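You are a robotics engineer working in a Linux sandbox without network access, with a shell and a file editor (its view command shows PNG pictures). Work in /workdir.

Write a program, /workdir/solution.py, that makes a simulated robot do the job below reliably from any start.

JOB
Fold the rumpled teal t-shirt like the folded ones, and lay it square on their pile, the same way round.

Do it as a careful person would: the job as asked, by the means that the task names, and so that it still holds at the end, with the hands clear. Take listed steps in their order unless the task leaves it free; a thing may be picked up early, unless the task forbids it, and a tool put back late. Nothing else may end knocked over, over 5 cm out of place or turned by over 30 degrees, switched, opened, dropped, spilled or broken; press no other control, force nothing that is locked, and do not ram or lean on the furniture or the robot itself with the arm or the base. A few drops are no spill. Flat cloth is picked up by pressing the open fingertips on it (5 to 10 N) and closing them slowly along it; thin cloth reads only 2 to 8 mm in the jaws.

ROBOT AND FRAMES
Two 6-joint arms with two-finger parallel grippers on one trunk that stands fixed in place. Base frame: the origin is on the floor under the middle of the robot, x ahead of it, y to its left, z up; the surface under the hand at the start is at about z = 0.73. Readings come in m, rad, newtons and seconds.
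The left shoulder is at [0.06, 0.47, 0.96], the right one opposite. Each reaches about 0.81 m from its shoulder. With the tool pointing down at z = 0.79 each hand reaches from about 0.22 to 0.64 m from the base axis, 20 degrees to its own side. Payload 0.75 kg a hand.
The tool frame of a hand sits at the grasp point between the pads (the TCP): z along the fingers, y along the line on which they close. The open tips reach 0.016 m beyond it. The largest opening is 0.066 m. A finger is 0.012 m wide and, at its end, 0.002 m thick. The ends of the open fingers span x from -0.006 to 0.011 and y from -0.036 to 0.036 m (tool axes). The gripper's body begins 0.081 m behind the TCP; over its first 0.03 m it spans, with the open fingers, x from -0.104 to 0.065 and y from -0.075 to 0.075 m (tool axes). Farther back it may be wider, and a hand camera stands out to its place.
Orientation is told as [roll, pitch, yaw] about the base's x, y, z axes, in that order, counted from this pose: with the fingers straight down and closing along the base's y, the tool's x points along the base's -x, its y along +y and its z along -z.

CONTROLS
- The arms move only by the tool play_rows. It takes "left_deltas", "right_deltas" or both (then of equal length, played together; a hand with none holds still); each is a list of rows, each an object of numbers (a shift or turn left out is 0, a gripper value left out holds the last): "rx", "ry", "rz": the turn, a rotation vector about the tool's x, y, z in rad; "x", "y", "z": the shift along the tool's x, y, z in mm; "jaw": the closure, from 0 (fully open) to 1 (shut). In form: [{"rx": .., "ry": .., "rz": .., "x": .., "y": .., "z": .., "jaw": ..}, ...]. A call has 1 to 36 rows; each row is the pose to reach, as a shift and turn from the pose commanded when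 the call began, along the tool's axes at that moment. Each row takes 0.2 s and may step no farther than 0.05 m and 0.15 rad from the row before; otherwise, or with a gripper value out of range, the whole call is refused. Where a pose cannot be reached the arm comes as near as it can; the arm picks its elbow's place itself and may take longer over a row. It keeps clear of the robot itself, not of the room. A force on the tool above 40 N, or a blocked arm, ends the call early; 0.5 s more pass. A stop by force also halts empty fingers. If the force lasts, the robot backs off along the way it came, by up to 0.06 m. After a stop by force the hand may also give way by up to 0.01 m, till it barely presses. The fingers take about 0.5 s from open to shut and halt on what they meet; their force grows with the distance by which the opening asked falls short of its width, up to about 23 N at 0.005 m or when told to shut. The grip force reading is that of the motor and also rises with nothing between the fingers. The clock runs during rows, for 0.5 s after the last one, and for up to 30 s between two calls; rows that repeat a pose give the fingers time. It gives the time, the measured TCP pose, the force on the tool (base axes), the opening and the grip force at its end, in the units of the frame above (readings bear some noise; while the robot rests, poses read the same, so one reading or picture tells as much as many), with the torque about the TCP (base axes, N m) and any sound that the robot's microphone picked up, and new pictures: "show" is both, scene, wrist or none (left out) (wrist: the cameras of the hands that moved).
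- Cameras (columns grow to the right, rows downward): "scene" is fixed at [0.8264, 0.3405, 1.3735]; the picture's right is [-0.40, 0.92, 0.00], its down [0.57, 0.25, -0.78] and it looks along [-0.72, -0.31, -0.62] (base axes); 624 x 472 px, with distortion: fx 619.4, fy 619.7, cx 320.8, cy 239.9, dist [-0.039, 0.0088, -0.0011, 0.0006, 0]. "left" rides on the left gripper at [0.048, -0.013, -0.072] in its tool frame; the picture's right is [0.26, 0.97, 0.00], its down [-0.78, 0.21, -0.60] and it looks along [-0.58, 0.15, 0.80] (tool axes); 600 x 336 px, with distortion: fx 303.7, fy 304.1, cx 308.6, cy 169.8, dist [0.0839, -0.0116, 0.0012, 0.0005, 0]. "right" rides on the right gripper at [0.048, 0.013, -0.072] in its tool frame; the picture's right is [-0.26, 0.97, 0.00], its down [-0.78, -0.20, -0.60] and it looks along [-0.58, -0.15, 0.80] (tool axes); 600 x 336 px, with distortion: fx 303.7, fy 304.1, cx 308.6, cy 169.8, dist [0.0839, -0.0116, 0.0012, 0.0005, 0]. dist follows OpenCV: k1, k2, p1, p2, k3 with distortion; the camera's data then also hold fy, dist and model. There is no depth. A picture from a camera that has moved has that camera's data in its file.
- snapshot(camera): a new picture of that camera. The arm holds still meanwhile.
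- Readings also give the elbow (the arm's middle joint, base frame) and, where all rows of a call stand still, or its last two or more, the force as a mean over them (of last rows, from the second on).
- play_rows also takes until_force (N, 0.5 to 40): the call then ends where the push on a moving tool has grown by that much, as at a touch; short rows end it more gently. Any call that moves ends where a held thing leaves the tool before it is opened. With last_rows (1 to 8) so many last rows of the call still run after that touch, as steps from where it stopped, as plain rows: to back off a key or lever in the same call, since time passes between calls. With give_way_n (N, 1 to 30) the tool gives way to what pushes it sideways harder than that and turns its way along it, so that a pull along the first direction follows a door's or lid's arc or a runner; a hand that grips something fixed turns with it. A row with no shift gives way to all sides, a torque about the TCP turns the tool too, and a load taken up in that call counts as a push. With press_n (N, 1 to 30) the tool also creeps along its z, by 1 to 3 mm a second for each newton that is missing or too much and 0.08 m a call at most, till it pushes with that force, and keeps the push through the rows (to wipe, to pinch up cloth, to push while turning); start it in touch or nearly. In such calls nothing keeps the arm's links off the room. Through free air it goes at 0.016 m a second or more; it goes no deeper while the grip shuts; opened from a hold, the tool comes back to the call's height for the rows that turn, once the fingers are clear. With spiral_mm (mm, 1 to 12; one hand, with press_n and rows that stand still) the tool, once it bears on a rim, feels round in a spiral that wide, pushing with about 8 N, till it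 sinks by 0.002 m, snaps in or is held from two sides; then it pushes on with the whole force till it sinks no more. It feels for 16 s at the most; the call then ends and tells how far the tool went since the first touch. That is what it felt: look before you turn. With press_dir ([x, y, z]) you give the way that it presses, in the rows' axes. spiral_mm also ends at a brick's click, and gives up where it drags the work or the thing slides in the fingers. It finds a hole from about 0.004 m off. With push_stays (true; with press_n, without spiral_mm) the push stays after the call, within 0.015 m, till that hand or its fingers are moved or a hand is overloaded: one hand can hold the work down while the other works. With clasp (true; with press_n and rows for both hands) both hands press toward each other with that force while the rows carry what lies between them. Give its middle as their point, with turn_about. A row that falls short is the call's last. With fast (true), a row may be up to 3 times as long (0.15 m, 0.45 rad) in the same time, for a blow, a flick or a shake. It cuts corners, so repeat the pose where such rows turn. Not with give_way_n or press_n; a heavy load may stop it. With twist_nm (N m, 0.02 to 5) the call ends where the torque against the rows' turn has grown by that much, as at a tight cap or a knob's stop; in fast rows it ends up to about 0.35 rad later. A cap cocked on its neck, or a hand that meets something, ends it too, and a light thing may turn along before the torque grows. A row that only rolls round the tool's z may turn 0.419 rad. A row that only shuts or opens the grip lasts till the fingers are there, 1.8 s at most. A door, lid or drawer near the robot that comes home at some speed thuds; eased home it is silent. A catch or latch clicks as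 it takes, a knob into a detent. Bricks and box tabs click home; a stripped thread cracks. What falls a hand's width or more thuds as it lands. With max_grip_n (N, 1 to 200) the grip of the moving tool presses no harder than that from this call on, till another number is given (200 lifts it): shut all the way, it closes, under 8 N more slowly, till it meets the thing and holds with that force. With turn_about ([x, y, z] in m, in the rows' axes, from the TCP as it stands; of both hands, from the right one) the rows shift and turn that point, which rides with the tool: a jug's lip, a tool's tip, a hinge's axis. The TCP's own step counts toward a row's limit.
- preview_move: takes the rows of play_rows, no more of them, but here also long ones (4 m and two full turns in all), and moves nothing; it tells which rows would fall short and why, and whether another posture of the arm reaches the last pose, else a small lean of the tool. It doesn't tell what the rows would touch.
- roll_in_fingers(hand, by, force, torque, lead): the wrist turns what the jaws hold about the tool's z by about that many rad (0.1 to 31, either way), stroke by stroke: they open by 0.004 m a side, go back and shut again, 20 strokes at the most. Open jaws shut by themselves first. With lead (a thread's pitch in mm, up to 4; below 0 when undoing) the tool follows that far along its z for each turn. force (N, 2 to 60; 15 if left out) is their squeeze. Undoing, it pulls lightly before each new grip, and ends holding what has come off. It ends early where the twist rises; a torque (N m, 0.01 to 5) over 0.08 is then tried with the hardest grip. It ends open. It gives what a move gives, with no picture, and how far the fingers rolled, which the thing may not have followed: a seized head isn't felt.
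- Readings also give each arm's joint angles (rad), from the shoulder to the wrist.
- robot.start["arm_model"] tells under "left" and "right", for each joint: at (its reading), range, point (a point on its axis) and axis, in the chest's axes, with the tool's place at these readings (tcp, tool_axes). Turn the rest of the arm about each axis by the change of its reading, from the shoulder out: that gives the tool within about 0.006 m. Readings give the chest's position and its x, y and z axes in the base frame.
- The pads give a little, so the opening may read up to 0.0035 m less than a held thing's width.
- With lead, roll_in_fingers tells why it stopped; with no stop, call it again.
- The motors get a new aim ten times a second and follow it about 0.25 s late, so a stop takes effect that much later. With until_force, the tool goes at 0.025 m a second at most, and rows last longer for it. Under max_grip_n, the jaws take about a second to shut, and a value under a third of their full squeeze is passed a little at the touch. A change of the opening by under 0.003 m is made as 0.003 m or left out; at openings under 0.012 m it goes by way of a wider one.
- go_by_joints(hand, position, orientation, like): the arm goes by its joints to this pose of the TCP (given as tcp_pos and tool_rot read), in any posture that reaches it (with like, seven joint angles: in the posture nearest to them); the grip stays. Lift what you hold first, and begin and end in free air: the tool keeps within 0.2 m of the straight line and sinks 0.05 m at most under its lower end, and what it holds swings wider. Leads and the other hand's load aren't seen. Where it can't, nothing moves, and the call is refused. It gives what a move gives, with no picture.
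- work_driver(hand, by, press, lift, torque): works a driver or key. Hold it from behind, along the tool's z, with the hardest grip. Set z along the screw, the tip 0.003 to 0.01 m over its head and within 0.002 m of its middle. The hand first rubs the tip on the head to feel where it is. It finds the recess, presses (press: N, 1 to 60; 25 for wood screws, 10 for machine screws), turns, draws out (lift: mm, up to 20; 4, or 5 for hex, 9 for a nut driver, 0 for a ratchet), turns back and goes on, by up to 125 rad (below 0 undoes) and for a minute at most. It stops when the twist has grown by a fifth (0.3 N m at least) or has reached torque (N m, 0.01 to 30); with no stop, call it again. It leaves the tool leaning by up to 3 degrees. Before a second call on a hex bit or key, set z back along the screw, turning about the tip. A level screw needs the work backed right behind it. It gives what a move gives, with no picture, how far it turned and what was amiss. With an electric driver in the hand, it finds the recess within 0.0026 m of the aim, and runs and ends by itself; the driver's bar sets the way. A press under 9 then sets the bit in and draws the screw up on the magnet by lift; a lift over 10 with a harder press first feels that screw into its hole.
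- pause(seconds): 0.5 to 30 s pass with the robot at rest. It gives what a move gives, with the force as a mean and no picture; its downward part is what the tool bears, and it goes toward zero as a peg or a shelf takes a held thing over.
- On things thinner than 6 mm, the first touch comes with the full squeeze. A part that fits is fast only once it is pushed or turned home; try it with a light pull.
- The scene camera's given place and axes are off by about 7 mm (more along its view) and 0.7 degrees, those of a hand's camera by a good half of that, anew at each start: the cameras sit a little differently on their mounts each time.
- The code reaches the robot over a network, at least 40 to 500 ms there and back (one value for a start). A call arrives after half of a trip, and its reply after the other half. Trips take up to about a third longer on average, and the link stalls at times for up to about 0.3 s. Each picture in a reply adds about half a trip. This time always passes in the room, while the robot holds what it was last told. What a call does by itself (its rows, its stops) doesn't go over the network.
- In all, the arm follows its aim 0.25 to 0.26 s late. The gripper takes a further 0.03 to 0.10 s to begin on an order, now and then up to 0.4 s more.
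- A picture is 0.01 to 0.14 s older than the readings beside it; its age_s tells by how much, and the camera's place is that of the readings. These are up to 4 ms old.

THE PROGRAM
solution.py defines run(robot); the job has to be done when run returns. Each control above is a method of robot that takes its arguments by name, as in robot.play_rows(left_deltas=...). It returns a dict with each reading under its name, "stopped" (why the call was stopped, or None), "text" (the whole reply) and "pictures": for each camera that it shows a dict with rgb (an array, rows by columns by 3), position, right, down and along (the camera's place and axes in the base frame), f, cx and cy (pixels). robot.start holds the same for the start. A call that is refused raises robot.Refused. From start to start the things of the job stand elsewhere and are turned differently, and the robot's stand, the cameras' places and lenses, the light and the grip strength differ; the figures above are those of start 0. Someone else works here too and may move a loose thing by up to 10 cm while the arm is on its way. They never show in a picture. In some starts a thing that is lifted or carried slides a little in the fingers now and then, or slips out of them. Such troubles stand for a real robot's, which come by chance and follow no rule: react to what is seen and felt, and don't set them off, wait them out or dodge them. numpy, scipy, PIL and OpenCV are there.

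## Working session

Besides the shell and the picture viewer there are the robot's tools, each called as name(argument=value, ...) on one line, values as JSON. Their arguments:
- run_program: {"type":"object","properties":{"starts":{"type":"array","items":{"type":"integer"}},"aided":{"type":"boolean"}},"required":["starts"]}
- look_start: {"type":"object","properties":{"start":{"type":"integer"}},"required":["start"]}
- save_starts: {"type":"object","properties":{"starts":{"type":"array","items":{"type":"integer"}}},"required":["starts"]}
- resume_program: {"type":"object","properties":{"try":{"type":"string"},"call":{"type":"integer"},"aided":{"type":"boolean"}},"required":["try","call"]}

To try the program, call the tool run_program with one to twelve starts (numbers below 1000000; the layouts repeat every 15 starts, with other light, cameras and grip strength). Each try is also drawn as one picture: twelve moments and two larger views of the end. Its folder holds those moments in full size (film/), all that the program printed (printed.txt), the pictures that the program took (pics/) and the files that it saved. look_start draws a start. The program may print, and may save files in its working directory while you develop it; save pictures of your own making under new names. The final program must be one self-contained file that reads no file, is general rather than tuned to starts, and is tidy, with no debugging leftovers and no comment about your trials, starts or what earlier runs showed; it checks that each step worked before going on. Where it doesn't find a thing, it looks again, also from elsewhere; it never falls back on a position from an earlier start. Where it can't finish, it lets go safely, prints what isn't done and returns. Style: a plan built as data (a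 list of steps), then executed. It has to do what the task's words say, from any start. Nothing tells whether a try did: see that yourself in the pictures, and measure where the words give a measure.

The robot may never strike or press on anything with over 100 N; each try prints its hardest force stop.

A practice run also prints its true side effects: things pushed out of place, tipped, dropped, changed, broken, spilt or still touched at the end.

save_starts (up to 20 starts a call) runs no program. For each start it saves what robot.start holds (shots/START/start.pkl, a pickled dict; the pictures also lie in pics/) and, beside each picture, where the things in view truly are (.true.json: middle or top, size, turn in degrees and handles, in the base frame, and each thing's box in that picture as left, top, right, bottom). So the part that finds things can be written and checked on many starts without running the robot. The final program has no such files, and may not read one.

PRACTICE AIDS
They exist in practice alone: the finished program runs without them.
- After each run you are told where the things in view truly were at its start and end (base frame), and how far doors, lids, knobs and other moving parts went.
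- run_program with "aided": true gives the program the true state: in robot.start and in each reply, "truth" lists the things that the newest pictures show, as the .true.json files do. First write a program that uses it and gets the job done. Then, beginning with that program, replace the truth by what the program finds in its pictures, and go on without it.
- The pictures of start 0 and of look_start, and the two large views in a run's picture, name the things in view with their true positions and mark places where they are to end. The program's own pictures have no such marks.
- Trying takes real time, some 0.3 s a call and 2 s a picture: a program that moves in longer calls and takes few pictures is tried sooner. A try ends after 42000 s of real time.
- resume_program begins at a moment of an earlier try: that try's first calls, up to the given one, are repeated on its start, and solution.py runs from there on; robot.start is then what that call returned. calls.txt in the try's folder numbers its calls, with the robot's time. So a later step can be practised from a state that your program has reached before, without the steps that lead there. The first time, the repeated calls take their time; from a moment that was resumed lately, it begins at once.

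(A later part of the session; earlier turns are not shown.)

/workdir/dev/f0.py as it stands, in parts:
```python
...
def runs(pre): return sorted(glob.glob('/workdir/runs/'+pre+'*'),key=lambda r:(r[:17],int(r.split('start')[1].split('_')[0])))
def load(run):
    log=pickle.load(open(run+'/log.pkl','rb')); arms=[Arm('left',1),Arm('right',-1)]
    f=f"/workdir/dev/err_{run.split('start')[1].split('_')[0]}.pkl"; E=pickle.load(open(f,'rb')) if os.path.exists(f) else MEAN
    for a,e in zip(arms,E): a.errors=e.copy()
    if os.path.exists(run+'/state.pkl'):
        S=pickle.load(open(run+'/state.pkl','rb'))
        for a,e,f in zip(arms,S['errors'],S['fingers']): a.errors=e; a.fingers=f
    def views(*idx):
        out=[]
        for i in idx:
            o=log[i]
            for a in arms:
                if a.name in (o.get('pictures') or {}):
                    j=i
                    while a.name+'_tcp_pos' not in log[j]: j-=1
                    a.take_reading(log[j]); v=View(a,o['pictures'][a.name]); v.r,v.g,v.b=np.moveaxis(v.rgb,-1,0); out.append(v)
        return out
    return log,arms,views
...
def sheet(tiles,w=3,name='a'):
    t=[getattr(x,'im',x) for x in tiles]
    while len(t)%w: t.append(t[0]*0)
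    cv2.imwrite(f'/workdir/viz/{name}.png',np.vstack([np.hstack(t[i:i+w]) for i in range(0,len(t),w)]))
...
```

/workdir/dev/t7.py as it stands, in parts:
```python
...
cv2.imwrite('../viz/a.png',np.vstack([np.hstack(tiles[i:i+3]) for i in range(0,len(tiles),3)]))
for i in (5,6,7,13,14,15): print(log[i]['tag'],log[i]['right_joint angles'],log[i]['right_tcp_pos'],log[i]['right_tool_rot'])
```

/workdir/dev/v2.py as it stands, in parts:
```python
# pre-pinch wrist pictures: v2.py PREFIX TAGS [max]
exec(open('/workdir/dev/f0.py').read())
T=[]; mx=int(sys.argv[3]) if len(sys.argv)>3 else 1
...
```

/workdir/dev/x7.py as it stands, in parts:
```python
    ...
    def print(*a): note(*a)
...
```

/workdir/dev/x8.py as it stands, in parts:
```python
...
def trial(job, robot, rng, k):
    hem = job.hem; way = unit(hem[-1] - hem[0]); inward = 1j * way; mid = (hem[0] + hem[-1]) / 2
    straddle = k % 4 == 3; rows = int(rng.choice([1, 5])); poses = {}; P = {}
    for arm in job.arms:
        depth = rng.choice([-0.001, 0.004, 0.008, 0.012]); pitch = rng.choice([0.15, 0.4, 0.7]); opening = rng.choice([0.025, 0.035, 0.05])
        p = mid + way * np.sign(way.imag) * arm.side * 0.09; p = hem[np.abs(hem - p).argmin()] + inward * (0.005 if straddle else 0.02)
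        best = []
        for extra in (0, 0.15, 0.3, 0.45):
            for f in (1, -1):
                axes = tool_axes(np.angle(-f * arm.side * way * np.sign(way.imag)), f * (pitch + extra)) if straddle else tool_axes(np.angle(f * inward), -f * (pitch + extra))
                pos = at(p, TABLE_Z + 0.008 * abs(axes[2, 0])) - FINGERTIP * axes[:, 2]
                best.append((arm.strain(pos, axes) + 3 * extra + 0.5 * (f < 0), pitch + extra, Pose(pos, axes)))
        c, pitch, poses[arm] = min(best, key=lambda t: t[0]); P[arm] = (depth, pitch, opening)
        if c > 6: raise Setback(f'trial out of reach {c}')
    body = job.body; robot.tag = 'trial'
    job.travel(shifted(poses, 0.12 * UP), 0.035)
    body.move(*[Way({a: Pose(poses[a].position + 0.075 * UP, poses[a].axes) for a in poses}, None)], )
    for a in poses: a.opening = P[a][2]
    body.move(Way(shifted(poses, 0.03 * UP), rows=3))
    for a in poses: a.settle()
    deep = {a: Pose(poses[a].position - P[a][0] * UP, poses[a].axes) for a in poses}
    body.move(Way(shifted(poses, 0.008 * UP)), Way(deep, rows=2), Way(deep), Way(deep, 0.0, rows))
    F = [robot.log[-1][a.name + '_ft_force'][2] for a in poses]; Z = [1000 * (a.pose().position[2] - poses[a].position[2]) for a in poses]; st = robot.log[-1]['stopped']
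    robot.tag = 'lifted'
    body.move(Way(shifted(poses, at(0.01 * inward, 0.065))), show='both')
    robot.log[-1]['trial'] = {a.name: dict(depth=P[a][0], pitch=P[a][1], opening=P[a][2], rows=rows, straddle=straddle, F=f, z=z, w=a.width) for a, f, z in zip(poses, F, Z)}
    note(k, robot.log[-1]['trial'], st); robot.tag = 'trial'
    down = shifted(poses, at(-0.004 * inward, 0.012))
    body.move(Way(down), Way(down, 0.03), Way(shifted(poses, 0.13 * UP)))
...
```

run_program(starts=[107,110,111,113,114,115], aided=true)

```text
start 107: the program ran to its end; ended at 140 s after 43 calls; force stops 0; side effects: none; picture: runs/019_start107/film.png
truly, at the start (base frame, m): small teal t-shirt middle [0.329, -0.015, 0.762], its own corners (two of the hem, then the upper outer ends) [[0.251, -0.007, 0.731], [0.323, -0.011, 0.731], [0.362, -0.121, 0.731], [0.288, 0.07, 0.731]], the middle of its top edge [0.408, -0.051, 0.735], 21% lying open; folded orange t-shirt middle [0.37, -0.51, 0.769], turned -89.0 degrees; folded yellow t-shirt middle [0.38, -0.505, 0.748], turned -91.0 degrees; linen board middle [0.375, -0.505, 0.734], turned -90.0 degrees
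truly, at the end (base frame, m): small teal t-shirt middle [0.369, 0.036, 0.74], its own corners (two of the hem, then the upper outer ends) [[0.545, 0.072, 0.732], [0.468, -0.086, 0.732], [0.301, -0.138, 0.74], [0.358, 0.216, 0.74]], the middle of its top edge [0.377, 0.023, 0.736], 51% lying open
CRASH

start 110: the program ran to its end; ended at 142 s after 43 calls; force stops 0; side effects: none; picture: runs/019_start110/film.png
truly, at the start (base frame, m): small teal t-shirt middle [0.391, 0.019, 0.762], its own corners (two of the hem, then the upper outer ends) [[0.316, -0.006, 0.731], [0.384, 0.02, 0.731], [0.465, -0.064, 0.731], [0.319, 0.079, 0.731]], the middle of its top edge [0.478, 0.018, 0.735], 21% lying open; folded orange t-shirt middle [0.378, -0.513, 0.769], turned -88.0 degrees; folded yellow t-shirt middle [0.388, -0.508, 0.748], turned -91.0 degrees; linen board middle [0.383, -0.508, 0.734], turned -89.0 degrees
truly, at the end (base frame, m): small teal t-shirt middle [0.36, -0.089, 0.739], its own corners (two of the hem, then the upper outer ends) [[0.48, 0.084, 0.732], [0.526, -0.101, 0.732], [0.357, -0.327, 0.734], [0.249, 0.065, 0.748]], the middle of its top edge [0.386, -0.094, 0.736], 55% lying open
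truly, parts that move: coffee mill drawer slides from 0 (shut) to 70 (open) mm: -0 at the start, -0 to -0 on the way, -0 at the end
CRASH

start 111: the program ran to its end; ended at 137 s after 43 calls; force stops 0; side effects: none; picture: runs/019_start111/film.png
truly, at the start (base frame, m): small teal t-shirt middle [0.402, 0.015, 0.762], its own corners (two of the hem, then the upper outer ends) [[0.325, 0.035, 0.731], [0.396, 0.02, 0.731], [0.419, -0.094, 0.731], [0.373, 0.105, 0.731]], the middle of its top edge [0.475, -0.032, 0.735], 21% lying open; folded orange t-shirt middle [0.381, -0.511, 0.769], turned -91.0 degrees; folded yellow t-shirt middle [0.391, -0.509, 0.748], turned -94.0 degrees; linen board middle [0.386, -0.507, 0.734], turned -92.0 degrees
truly, at the end (base frame, m): small teal t-shirt middle [0.344, -0.052, 0.739], its own corners (two of the hem, then the upper outer ends) [[0.527, 0.097, 0.732], [0.498, -0.121, 0.732], [0.27, -0.275, 0.738], [0.282, 0.123, 0.753]], the middle of its top edge [0.369, -0.055, 0.736], 57% lying open
truly, parts that move: coffee mill drawer slides from 0 (shut) to 70 (open) mm: -0 at the start, -0 to -0 on the way, -0 at the end
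CRASH

start 113: the program ran to its end; ended at 149 s after 42 calls; force stops 0; side effects: none; picture: runs/019_start113/film.png
truly, at the start (base frame, m): small teal t-shirt middle [0.351, 0.192, 0.762], its own corners (two of the hem, then the upper outer ends) [[0.275, 0.168, 0.731], [0.343, 0.194, 0.731], [0.422, 0.108, 0.731], [0.279, 0.253, 0.731]], the middle of its top edge [0.437, 0.19, 0.735], 21% lying open; folded orange t-shirt middle [0.37, -0.31, 0.769], turned -89.0 degrees; folded yellow t-shirt middle [0.38, -0.305, 0.748], turned -91.0 degrees; linen board middle [0.375, -0.305, 0.734], turned -90.0 degrees
truly, at the end (base frame, m): small teal t-shirt middle [0.342, 0.024, 0.739], its own corners (two of the hem, then the upper outer ends) [[0.481, 0.217, 0.735], [0.515, -0.009, 0.731], [0.29, -0.188, 0.755], [0.254, 0.2, 0.741]], the middle of its top edge [0.369, 0.009, 0.736], 57% lying open; folded orange t-shirt middle [0.37, -0.31, 0.769], turned -89.0 degrees
CRASH

start 114: the program ran to its end; ended at 183 s after 53 calls; force stops 0; side effects: none; picture: runs/019_start114/film.png
truly, at the start (base frame, m): small teal t-shirt middle [0.415, 0.014, 0.762], its own corners (two of the hem, then the upper outer ends) [[0.336, 0.024, 0.731], [0.409, 0.018, 0.731], [0.445, -0.093, 0.731], [0.375, 0.1, 0.731]], the middle of its top edge [0.493, -0.024, 0.735], 21% lying open; folded orange t-shirt middle [0.374, -0.509, 0.769], turned -94.0 degrees
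truly, at the end (base frame, m): small teal t-shirt middle [0.37, -0.098, 0.738], its own corners (two of the hem, then the upper outer ends) [[0.484, 0.072, 0.732], [0.556, -0.109, 0.732], [0.351, -0.326, 0.739], [0.246, 0.043, 0.744]], the middle of its top edge [0.409, -0.094, 0.742], 55% lying open
CRASH

start 115: the program ran to its end; ended at 151 s after 43 calls; force stops 0; side effects: none; picture: runs/019_start115/film.png
truly, at the start (base frame, m): small teal t-shirt middle [0.431, 0.09, 0.762], its own corners (two of the hem, then the upper outer ends) [[0.356, 0.118, 0.731], [0.426, 0.096, 0.731], [0.436, -0.02, 0.731], [0.412, 0.183, 0.731]], the middle of its top edge [0.498, 0.036, 0.735], 21% lying open; folded orange t-shirt middle [0.479, -0.411, 0.769], turned -93.0 degrees; folded yellow t-shirt middle [0.489, -0.411, 0.748], turned -95.0 degrees; linen board middle [0.484, -0.407, 0.734], turned -94.0 degrees
truly, at the end (base frame, m): small teal t-shirt middle [0.373, 0.044, 0.738], its own corners (two of the hem, then the upper outer ends) [[0.575, 0.13, 0.732], [0.514, -0.101, 0.732], [0.267, -0.164, 0.739], [0.352, 0.239, 0.753]], the middle of its top edge [0.403, 0.031, 0.736], 60% lying open
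CRASH
```

```bash
cd /workdir; cat > dev/v4.py <<'E'
exec(open('/workdir/dev/f0.py').read())
T=[]
for r in runs(sys.argv[1]):
    log=pickle.load(open(r+'/log.pkl','rb'))
    for i,o in enumerate(log):
        if 'trial' in o:
            for h,t in o['trial'].items():
                im=np.ascontiguousarray(o['pictures'][h]['rgb'][...,::-1]).astype(np.uint8)[:,100:500]; im=cv2.resize(im,(300,252))
                s=f"{r[-3:]}.{i}{h[0]} d{t['depth']*1000:.0f} p{t['pitch']:.2f} o{t['opening']*1000:.0f} r{t['rows']}{' S' if t['straddle'] else ''}"; s2=f"F{t['F']} z{t['z']:.1f} w{t['w']*1000:.1f}"
                print(s,s2); cv2.putText(im,s,(3,16),0,0.5,(255,255,255),2); cv2.putText(im,s2,(3,245),0,0.55,(0,255,255),2); T.append(im)
sheet(T[int(sys.argv[2]):int(sys.argv[3])],6)
E
python3 dev/v4.py 019 0 42 >/dev/null; cut -c1-100 runs/019_start114/notes.txt | tail -22
```

```text
  [14] 24min A 0.087 hem
0 {'left': {'depth': np.float64(0.008), 'pitch': np.float64(0.7), 'opening': np.float64(0.025), 'row
1 {'left': {'depth': np.float64(0.012), 'pitch': np.float64(0.4), 'opening': np.float64(0.035), 'row
2 {'left': {'depth': np.float64(0.008), 'pitch': np.float64(0.15), 'opening': np.float64(0.05), 'row
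  [44] 37min A 0.080 hem
setback trial out of reach 171.21598716472704
setback trial out of reach 39.87517454119473
setback trial out of reach 16.944388702301172
  [50] 38min A 0.080
  [53] 38min A 0.080
Traceback (most recent call last):
  File "solution.py", line 1606, in run
    job.lay_flat(); job.look()
    ~~~~~~~~~~~~^^
  File "solution.py", line 1535, in outer
    try: return inner(job, *a, **k)
                ~~~~~^^^^^^^^^^^^^^
  File "solution.py", line 1291, in lay_flat
    way, emblem = unit(self.hem[-1] - self.hem[0]), self.cloth.emblem
                       ~~~~~~~~^^^^
TypeError: 'NoneType' object is not subscriptable
```

View /workdir/viz/a.png

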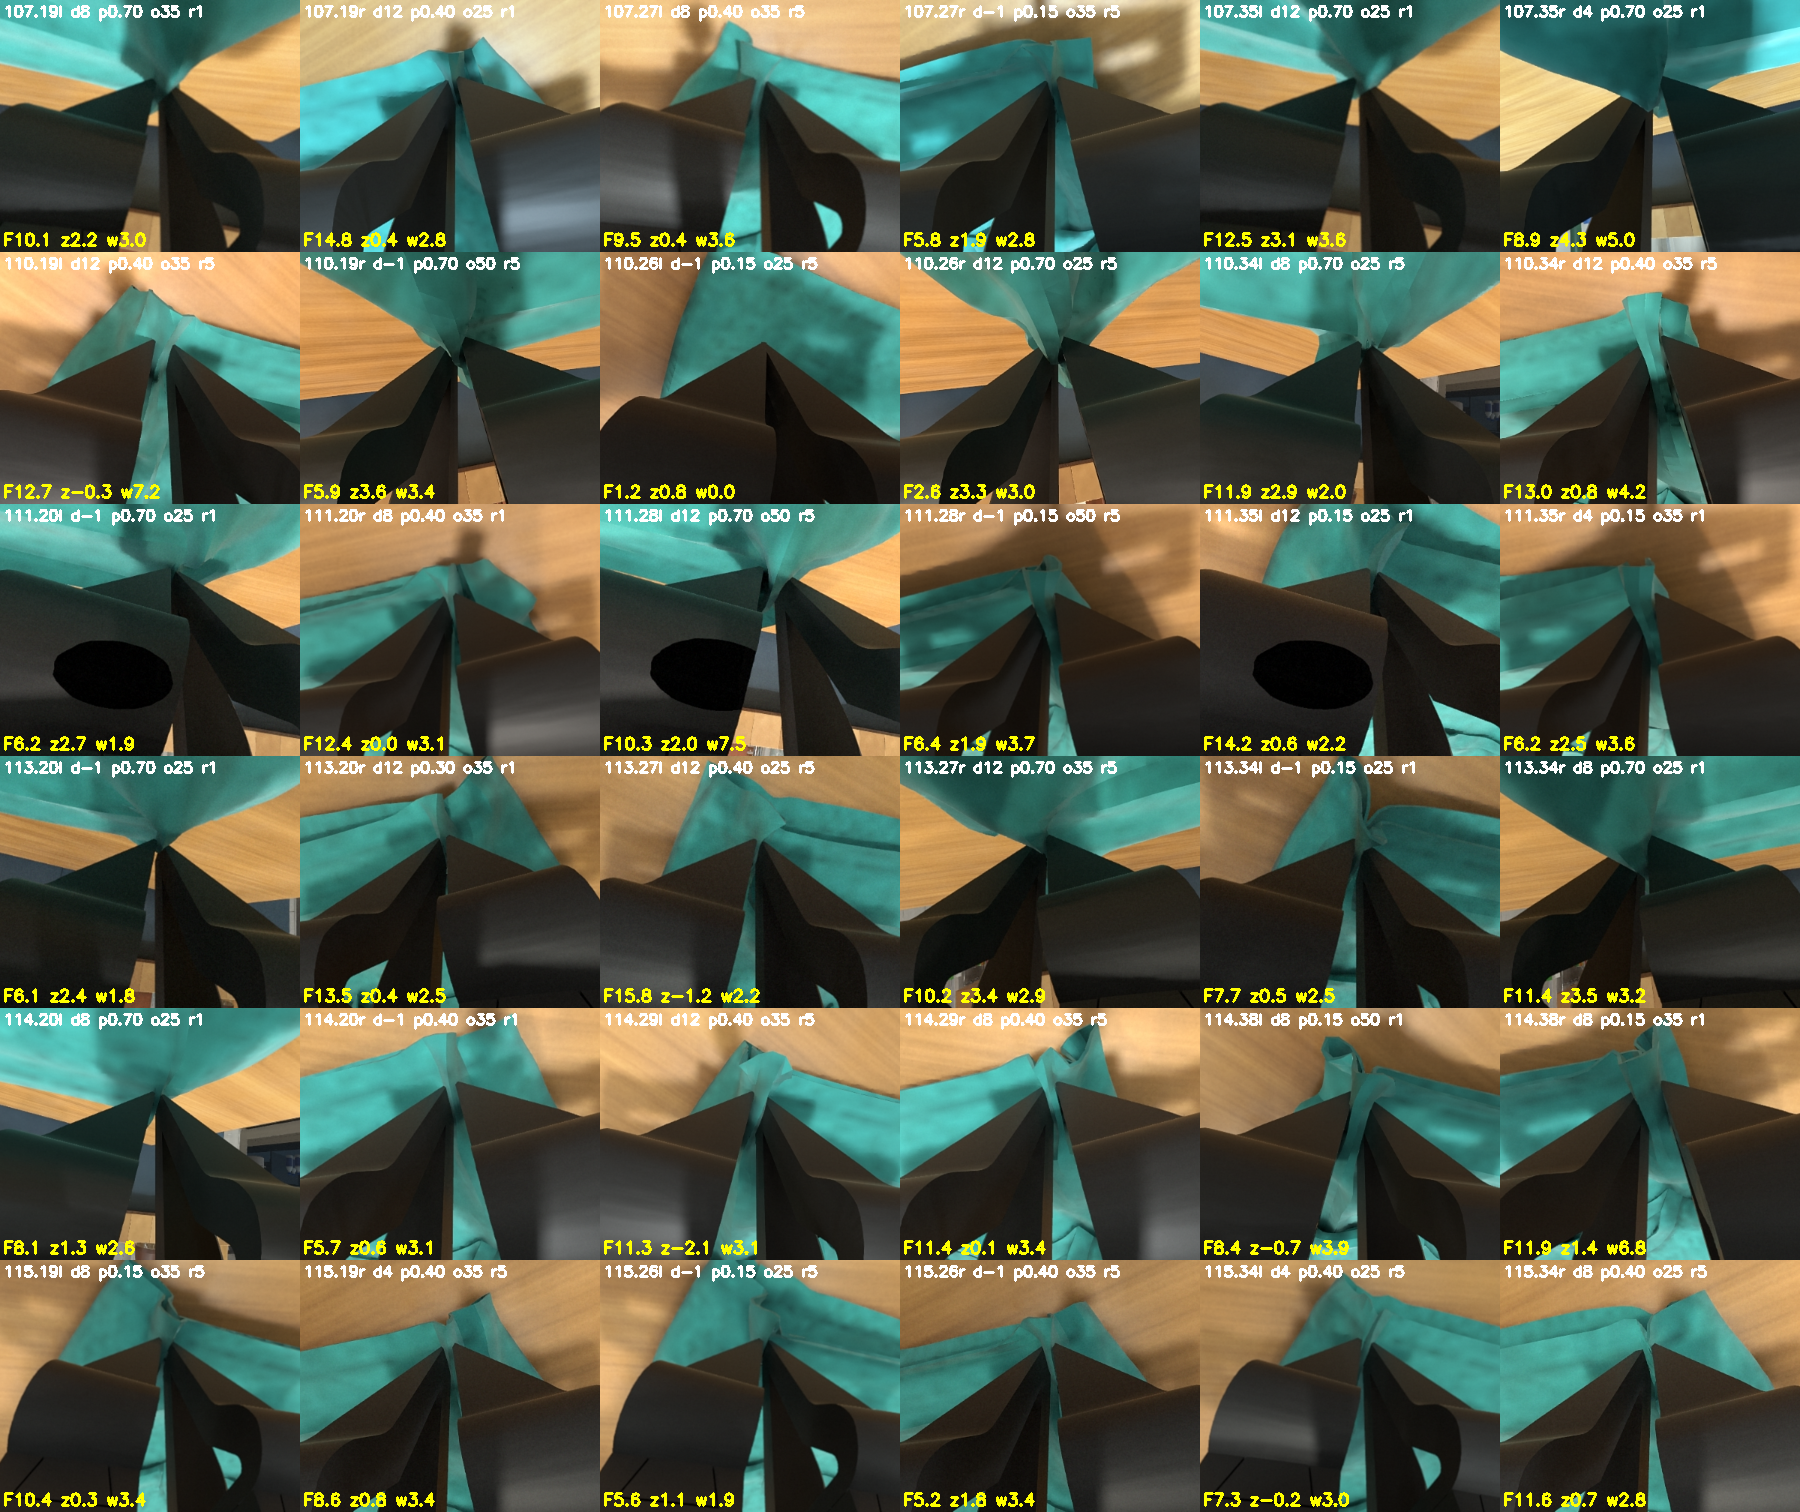

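```bash
cd /workdir; cat > dev/v5.py <<'E'
exec(open('/workdir/dev/f0.py').read())
T=[]
for r in runs(sys.argv[1]):
    log=pickle.load(open(r+'/log.pkl','rb'))
    for i,o in enumerate(log):
        if 'trial' in o:
            P=o['pictures']['scene']; c=(np.array(o['left_tcp_pos'])+o['right_tcp_pos'])/2-[0,0,0.04]-P['position']
            u,v=P['cx']+P['f']*(c@P['right'])/(c@P['along']),P['cy']+P['f']*(c@P['down'])/(c@P['along'])
            im=cv2.warpAffine(np.ascontiguousarray(P['rgb'][...,::-1]).astype(np.uint8),np.array([[1.8,0,225-1.8*u],[0,1.8,150-1.8*v]]),(450,300),flags=cv2.INTER_CUBIC)
            for k,h in enumerate(('right','left')):
                t=o['trial'][h]; s=f"{r[-3:]}.{i}{h[0]} d{t['depth']*1000:.0f} p{t['pitch']:.2f} o{t['opening']*1000:.0f} r{t['rows']} w{t['w']*1000:.1f}"
                cv2.putText(im,s,(3+k*130,16+k*278),0,0.55,(255,255,255),2)
            T.append(im)
sheet(T,4)
E
python3 dev/v5.py 019
```

```text
(no output)
```

View /workdir/viz/a.png

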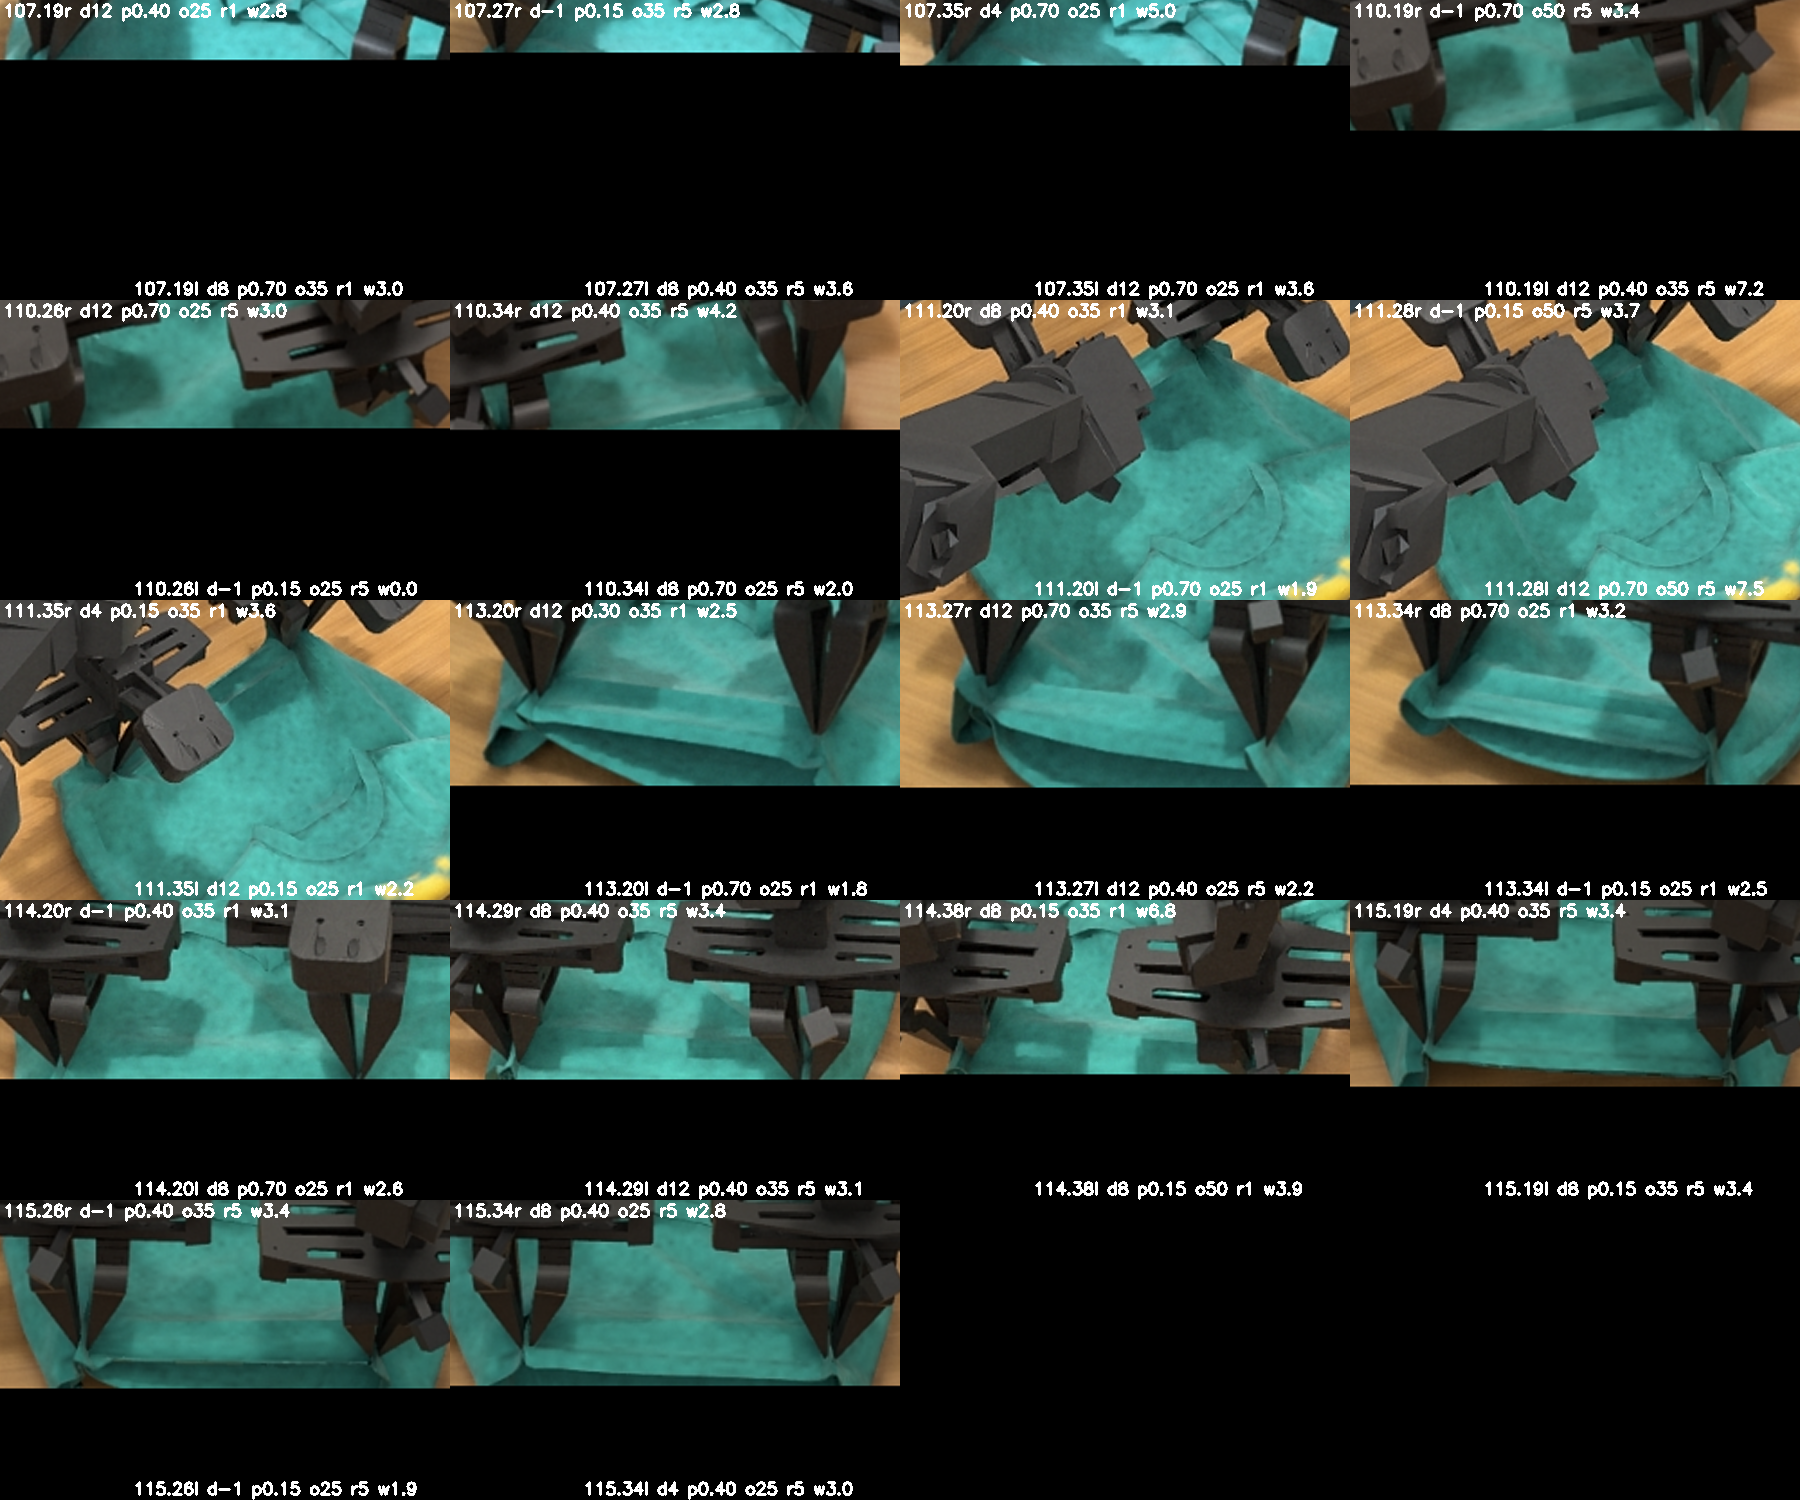

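```bash
cd /workdir; for s in 107 111 114; do echo == $s; grep "fold_side\|shake" runs/012_start$s/trace.txt | cut -c1-330 | tail -7; done; grep -h -o "stopped:.*" runs/01[289]*/trace.txt | cut -c1-200 | sort | uniq -c | sort -rn | head; sed -n 150,260p src/p2_view.py >/dev/null
```

```text
== 107
[4] shake_out n=25 t=15.3 real=55 l:[0.281 0.073 0.887] e=[12.291 11.845  5.403] F=[-0.2, 20.9, 5.2] w=0.04 r:[ 0.36  -0.106  0.887] e=[ 17.815 -21.732   2.8  ] F=[2.4, -24.8, 3.4] w=0.04
[5] shake_out n=4 t=17.0 real=63 l:[0.281 0.073 0.782] e=[11.65  10.799  4.977] F=[0.1, 18.0, 5.5] w=0.04 r:[ 0.36  -0.106  0.782] e=[ 18.613 -21.915   2.889] F=[5.4, -19.5, 2.1] w=0.04 right left
[6] shake_out n=6 t=18.9 real=84 l:[0.271 0.062 0.742] e=[15.35  24.878  9.761] F=[1.4, -4.1, -5.6] w=0.04 r:[ 0.341 -0.083  0.745] e=[ 31.817 -48.42    3.725] F=[5.4, 6.7, -5.9] w=0.04 stopped:stopped in row 3 (right hand): the force on the tool passed its limit at 40 N (the readings are from after the stop) (hand on the other 
[7] shake_out n=15 t=22.8 real=271 l:[0.633 0.184 1.07 ] e=[-2.378  0.823  4.517] F=[3.5, -3.0, 2.5] w=0.0016 r:[ 0.637 -0.258  1.073] e=[-4.514 -3.807 12.081] F=[-15.7, -5.8, -5.0] w=0.0 stops so far:1, the hardest at 40 N
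[8] shake_out n=11 t=25.9 real=388 l:[0.301 0.184 0.77 ] e=[ 7.051 -5.323 15.361] F=[1.9, -1.8, 4.3] w=0.0016 r:[ 0.301 -0.254  0.77 ] e=[ 7.13   3.12  15.887] F=[1.5, 1.2, 4.7] w=0.0 stops so far:1, the hardest at 40 N
[9] shake_out n=6 t=28.3 real=436 l:[0.286 0.184 0.91 ] e=[0.018 3.668 0.103] F=[0.1, 0.6, -6.4] w=0.0296 r:[ 0.286 -0.254  0.91 ] e=[-1.207 -3.862  2.102] F=[1.3, 2.1, -7.8] w=0.03 stops so far:1, the hardest at 40 N
== 111
[9] shake_out n=6 t=29.4 real=591 l:[0.259 0.152 0.911] e=[-3.064  3.535 -7.84 ] F=[0.6, -0.2, -7.5] w=0.0303 r:[ 0.259 -0.288  0.911] e=[-2.568 -0.271 -7.228] F=[0.3, -1.3, -7.0] w=0.0304
[22] fold_side n=34 t=83.9 real=972 l:[0.563 0.099 0.889] e=[-1.14   2.374  3.149] F=[-14.0, 13.4, 0.9] w=0.0347 r:[0.202 0.051 0.889] e=[ 1.739 -3.094  1.479] F=[-7.6, -18.3, -0.3] w=0.0342
[23] fold_side n=4 t=85.4 real=978 l:[0.563 0.099 0.784] e=[ 3.844 -2.354 10.461] F=[3.0, -2.4, 3.5] w=0.0347 r:[0.202 0.051 0.784] e=[3.688 1.761 5.451] F=[2.7, 4.7, 3.5] w=0.0342 right left
[24] fold_side n=6 t=93.4 real=1130 l:[0.559 0.101 0.738] e=[ 4.703 -3.3    8.884] F=[-9.0, 8.5, 7.2] w=0.0031 r:[0.198 0.05  0.744] e=[3.405 5.389 8.581] F=[-1.3, -4.1, 9.5] w=0.0029
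[25] fold_side n=21 t=97.7 real=1214 l:[0.575 0.139 1.07 ] e=[ 13.722   4.697 -49.704] F=[17.8, -16.5, 3.1] w=0.0031 r:[ 0.539 -0.241  1.073] e=[-95.747  54.029 -58.669] F=[-1.2, 0.2, -5.2] w=0.0022 right hand out of reach, approached as far as the arm can:row 18 (row 18: joint 6 at its end (1 is at the shoulder); short by 0.029
[26] fold_side n=14 t=98.7 real=1229 l:[0.278 0.169 0.764] e=[279.386 -11.055 233.59 ] F=[15.2, -13.6, -0.8] w=0.0031 r:[ 0.243 -0.209  0.764] e=[200.559  24.835 257.015] F=[6.6, 11.4, -0.6] w=0.0022 right hand out of reach, approached as far as the arm can:row 1 (row 1: joint 6 at its end (1 is at the shoulder); short by 0.016 
[27] fold_side n=6 t=100.3 real=1254 l:[0.263 0.17  0.904] e=[252.026   0.912 138.354] F=[11.7, -12.7, 1.5] w=0.0299 r:[ 0.43  -0.186  1.155] e=[   1.596    0.197 -118.752] F=[10.1, 13.7, 1.3] w=0.0303 right hand out of reach, approached as far as the arm can:row 4 (row 4: joint 6 at its end (1 is at the shoulder); short by 0.04
== 114
[9] shake_out n=6 t=35.5 real=675 l:[0.259 0.2   0.911] e=[-2.091  0.492 -8.326] F=[-1.3, 0.4, -7.9] w=0.0304 r:[ 0.259 -0.24   0.911] e=[-2.471 -1.324 -5.475] F=[1.0, -1.5, -7.1] w=0.0304
[22] fold_side n=33 t=97.5 real=1101 l:[0.564 0.103 0.889] e=[0.64  1.169 2.652] F=[-17.7, 14.6, -0.9] w=0.0348 r:[0.215 0.032 0.889] e=[ 1.629 -2.437  0.267] F=[-10.1, -19.0, -0.8] w=0.0359 stops so far:1
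[23] fold_side n=4 t=99.2 real=1109 l:[0.564 0.103 0.784] e=[ 3.308 -0.604 10.545] F=[4.0, -3.4, 4.1] w=0.0348 r:[0.215 0.032 0.784] e=[2.863 1.223 5.444] F=[3.5, 4.8, 4.0] w=0.0359 stops so far:1 right left
[24] fold_side n=6 t=103.2 real=1168 l:[0.56  0.104 0.739] e=[ 5.008 -4.793  8.478] F=[-7.3, 6.0, 6.8] w=0.0034 r:[0.212 0.03  0.744] e=[4.448 1.458 6.555] F=[6.1, 10.2, 10.6] w=0.0034 stops so far:1
[25] fold_side n=22 t=107.1 real=1253 l:[0.542 0.151 1.071] e=[ 35.665  12.752 -93.19 ] F=[19.5, -15.1, 3.1] w=0.0034 r:[ 0.543 -0.221  1.071] e=[-165.14    83.626  -90.624] F=[-0.1, 0.8, -5.2] w=0.0031 right hand out of reach, approached as far as the arm can:row 15 (row 15: joint 6 at its end (1 is at the shoulder); short by 0
[26] fold_side n=13 t=108.3 real=1276 l:[0.248 0.151 0.764] e=[300.207  26.675 204.059] F=[15.3, -11.6, 2.0] w=0.0034 r:[ 0.247 -0.221  0.764] e=[130.678  79.773 212.004] F=[6.8, 13.5, -0.5] w=0.0031 right hand out of reach, approached as far as the arm can:row 1 (row 1: joint 6 at its end (1 is at the shoulder); short by 0.018 
[27] fold_side n=6 t=110.5 real=1315 l:[0.233 0.151 0.904] e=[271.346  52.221 103.945] F=[12.7, -9.2, 2.6] w=0.0304 r:[ 0.36  -0.143  1.115] e=[   5.107   -1.18  -109.314] F=[7.9, 11.6, 0.4] w=0.0299 right hand out of reach, approached as far as the arm can:row 4 (row 4: joint 6 at its end (1 is at the shoulder); short by 0.034 
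      2 stopped:stopped in row 2 (left hand): the force on the tool changed by as much as was asked; the commanded pose now lies on the row's line, as far along as the tool got stopped in row 2 (left hand):th
      1 stopped:stopped in row 8 (right hand): the held thing left the tool; the commanded pose is now the measured one stopped in row 8 (right hand):the held thing left the tool; the commanded pose is now th
      1 stopped:stopped in row 4 (right hand): the arm was blocked (arm near the robot's body); the commanded pose is now the measured one stops so far:1 stopped in row 4 (right hand):the arm was blocked (arm
      1 stopped:stopped in row 3 (right hand): the force on the tool passed its limit at 40 N (the readings are from after the stop) (hand on the other arm); the commanded pose is now the measured one stops s
      1 stopped:stopped in row 3 (left hand): the arm was blocked (arm near the robot's body); the commanded pose is now the measured one stops so far:1 stopped in row 3 (left hand):the arm was blocked (arm n
      1 stopped:stopped in row 2 (left hand): the arm was blocked (arm near the robot's body); the commanded pose is now the measured one left hand out of reach, approached as far as the arm can:row 2 (row 2:
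```

```bash
cd /workdir; grep "stopped:\|out of reach" runs/018*/trace.txt runs/019*/trace.txt | grep -v "018_start105.*\[\(4[5-9]\|[5-9][0-9]\|1[0-9][0-9]\)\]" | cut -c6-400 | head -30; grep -B3 -A3 "held thing" runs/018*/trace.txt runs/019*/trace.txt | cut -c1-260
```

```text
018_start105/trace.txt:[30] lay_flat n=6 t=93.7 real=1213 l:[0.386 0.346 0.906] e=[  -0.17    -1.813 -121.309] F=[7.8, -3.0, -6.8] w=0.0302 r:[0.182 0.143 0.901] e=[   6.773   -4.07  -125.916] F=[-6.7, -16.0, 2.9] w=0.0302 right hand out of reach, approached as far as the arm can:row 3 (row 3: the arm would meet the robot's body; short by 0.01 m and 0.0 rad)
018_start105/trace.txt:[31] lay_flat n=3 t=94.5 real=1227 l:[0.383 0.346 0.878] e=[ -3.545   3.105 -69.268] F=[-1.0, -0.2, -8.0] w=0.0302 r:[0.187 0.135 0.866] e=[   0.12    -0.27  -100.051] F=[-3.9, -6.8, 1.1] w=0.0302 right hand out of reach, approached as far as the arm can:row 1 (row 1: the arm would meet the robot's body; short by 0.03 m and 0.0 rad)
018_start107/trace.txt:[20] lay_flat n=6 t=66.2 real=1020 l:[0.246 0.188 0.905] e=[  12.712   -3.819 -132.789] F=[-5.7, 6.1, 3.7] w=0.0298 r:[ 0.191 -0.097  0.903] e=[  11.425   -5.275 -132.158] F=[-5.3, -6.0, 3.5] w=0.0298 stopped:stopped in row 4 (right hand): the arm was blocked (arm near the robot's body); the commanded pose is now the measured one stops so far:1 stopped in row 4 (right h
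018_start107/trace.txt:[58] fold_side n=6 t=219.1 real=2551 l:[0.187 0.007 0.903] e=[  15.622    5.36  -141.199] F=[1.6, -2.9, -0.7] w=0.0296 r:[ 0.443 -0.296  0.905] e=[  11.323   14.799 -137.028] F=[-4.0, -2.2, -0.3] w=0.0296 stopped:stopped in row 2 (left hand): the arm was blocked (arm near the robot's body); the commanded pose is now the measured one left hand out of reach, approached as
018_start111/trace.txt:[83] fold_side n=6 t=279.5 real=3471 l:[0.336 0.12  0.904] e=[   2.935    0.718 -123.863] F=[5.6, -7.5, -7.0] w=0.0303 r:[ 0.295 -0.251  0.903] e=[   7.31    -0.112 -133.907] F=[4.1, 6.6, -9.4] w=0.0303 right hand out of reach, approached as far as the arm can:row 3 (row 3: the arm would meet the robot's body; short by 0.013 m and 0.0 rad)
018_start111/trace.txt:[84] fold_side n=3 t=280.3 real=3484 l:[0.332 0.124 0.871] e=[  0.088   1.583 -67.01 ] F=[3.1, -4.1, -6.4] w=0.0303 r:[ 0.301 -0.254  0.865] e=[ -4.434  -1.761 -99.211] F=[4.9, 5.4, -8.2] w=0.0303 right hand out of reach, approached as far as the arm can:row 1 (row 1: the arm would meet the robot's body; short by 0.03 m and 0.0 rad)
018_start113/trace.txt:[73] shake_out n=2 t=273.6 real=2985 l:[0.639 0.259 1.07 ] e=[-18.983 -63.839 -20.54 ] F=[-11.5, 1.9, -4.0] w=0.0047 r:[ 0.597 -0.187  1.071] e=[-20.031  43.777 -14.424] F=[-12.3, -1.4, -4.5] w=0.0043 stopped:stopped in row 2 (left hand): the force on the tool changed by as much as was asked; the commanded pose now lies on the row's line, as far along as the tool got st
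018_start113/trace.txt:[84] shake_out n=2 t=315.9 real=3597 l:[0.655 0.246 1.07 ] e=[ -6.936 -38.501 -18.693] F=[-6.9, 1.1, -2.1] w=0.0043 r:[ 0.609 -0.195  1.07 ] e=[ -8.392  36.37  -19.121] F=[-10.4, -6.7, -4.1] w=0.005 stopped:stopped in row 2 (left hand): the force on the tool changed by as much as was asked; the commanded pose now lies on the row's line, as far along as the tool got stop
019_start110/trace.txt:[25] trial n=9 t=84.2 real=1703 l:[0.459 0.064 0.748] e=[ 4.006 -3.922  6.439] F=[10.7, -12.5, 1.2] w=0.0057 r:[ 0.518 -0.107  0.735] e=[ 7.22   6.232 20.871] F=[-1.8, -1.2, 2.6] w=0.0049 stopped:stopped in row 8 (right hand): the held thing left the tool; the commanded pose is now the measured one stopped in row 8 (right hand):the held thing left the tool; the commande
019_start114/trace.txt:## setback trial out of reach 171.21598716472704
019_start114/trace.txt:## setback trial out of reach 39.87517454119473
019_start114/trace.txt:## setback trial out of reach 16.944388702301172
runs/019_start110/trace.txt-[22] trial n=32 t=77.9 real=1624 l:[0.459 0.064 0.867] e=[-0.303  1.903  3.58 ] F=[-11.2, 12.5, 0.8] w=0.0357 r:[ 0.518 -0.107  0.867] e=[2.878 0.568 6.59 ] F=[1.6, 1.0, 3.8] w=0.0338
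runs/019_start110/trace.txt-[23] trial n=2 t=79.0 real=1627 l:[0.459 0.064 0.822] e=[ 2.586 -1.935  8.14 ] F=[2.6, -3.3, 3.5] w=0.0357 r:[ 0.518 -0.107  0.822] e=[3.685 0.747 7.967] F=[0.8, 1.2, 2.8] w=0.0338
runs/019_start110/trace.txt-[24] trial n=3 t=80.4 real=1631 l:[0.459 0.064 0.777] e=[ 2.137 -2.78   6.794] F=[2.8, -3.8, 3.1] w=0.0247 r:[ 0.518 -0.107  0.777] e=[1.926 0.017 5.646] F=[-2.7, -2.3, 3.8] w=0.0248
runs/019_start110/trace.txt:[25] trial n=9 t=84.2 real=1703 l:[0.459 0.064 0.748] e=[ 4.006 -3.922  6.439] F=[10.7, -12.5, 1.2] w=0.0057 r:[ 0.518 -0.107  0.735] e=[ 7.22   6.232 20.871] F=[-1.8, -1.2, 2.6] w=0.0049 stopped:stopped in row 8 (right hand): the h
runs/019_start110/trace.txt-[26] lifted n=2 t=85.2 real=1724 l:[0.449 0.06  0.812] e=[ -1.972   4.755 -15.916] F=[4.2, -3.4, -5.0] w=0.0 r:[ 0.509 -0.111  0.812] e=[ -0.117  -2.408 -12.088] F=[7.8, 6.9, -7.8] w=0.003 scene right left
runs/019_start110/trace.txt:## 1 {'left': {'depth': np.float64(-0.001), 'pitch': np.float64(0.15), 'opening': np.float64(0.025), 'rows': 5, 'straddle': False, 'F': 1.2, 'z': np.float64(0.7943745426456372), 'w': 0.0}, 'right': {'depth': np.float64(0.012), 'pitc
runs/019_start110/trace.txt-[27] trial n=6 t=88.0 real=1755 l:[0.459 0.064 0.877] e=[ -1.755   3.89  -15.809] F=[2.7, -3.0, -5.5] w=0.03 r:[ 0.518 -0.107  0.877] e=[ -3.321  -2.435 -14.77 ] F=[3.4, 2.9, -5.9] w=0.03
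runs/019_start110/trace.txt-[28] between n=32 t=95.1 real=1771 l:[0.28 0.29 1.2 ] e=[3.236 2.234 1.587] F=[7.8, -2.3, 4.0] w=0.0645 r:[ 0.28 -0.29  1.2 ] e=[ 0.212 -2.507 -5.467] F=[0.4, 0.5, -6.4] w=0.0653
runs/019_start110/trace.txt-[29] trial n=36 t=103.6 real=1790 l:[0.455 0.092 0.893] e=[-1.575  2.277  6.003] F=[-9.2, 12.5, 0.7] w=0.0364 r:[ 0.517 -0.127  0.893] e=[-0.824 -2.347  3.588] F=[-10.9, -9.6, -0.6] w=0.0384
```

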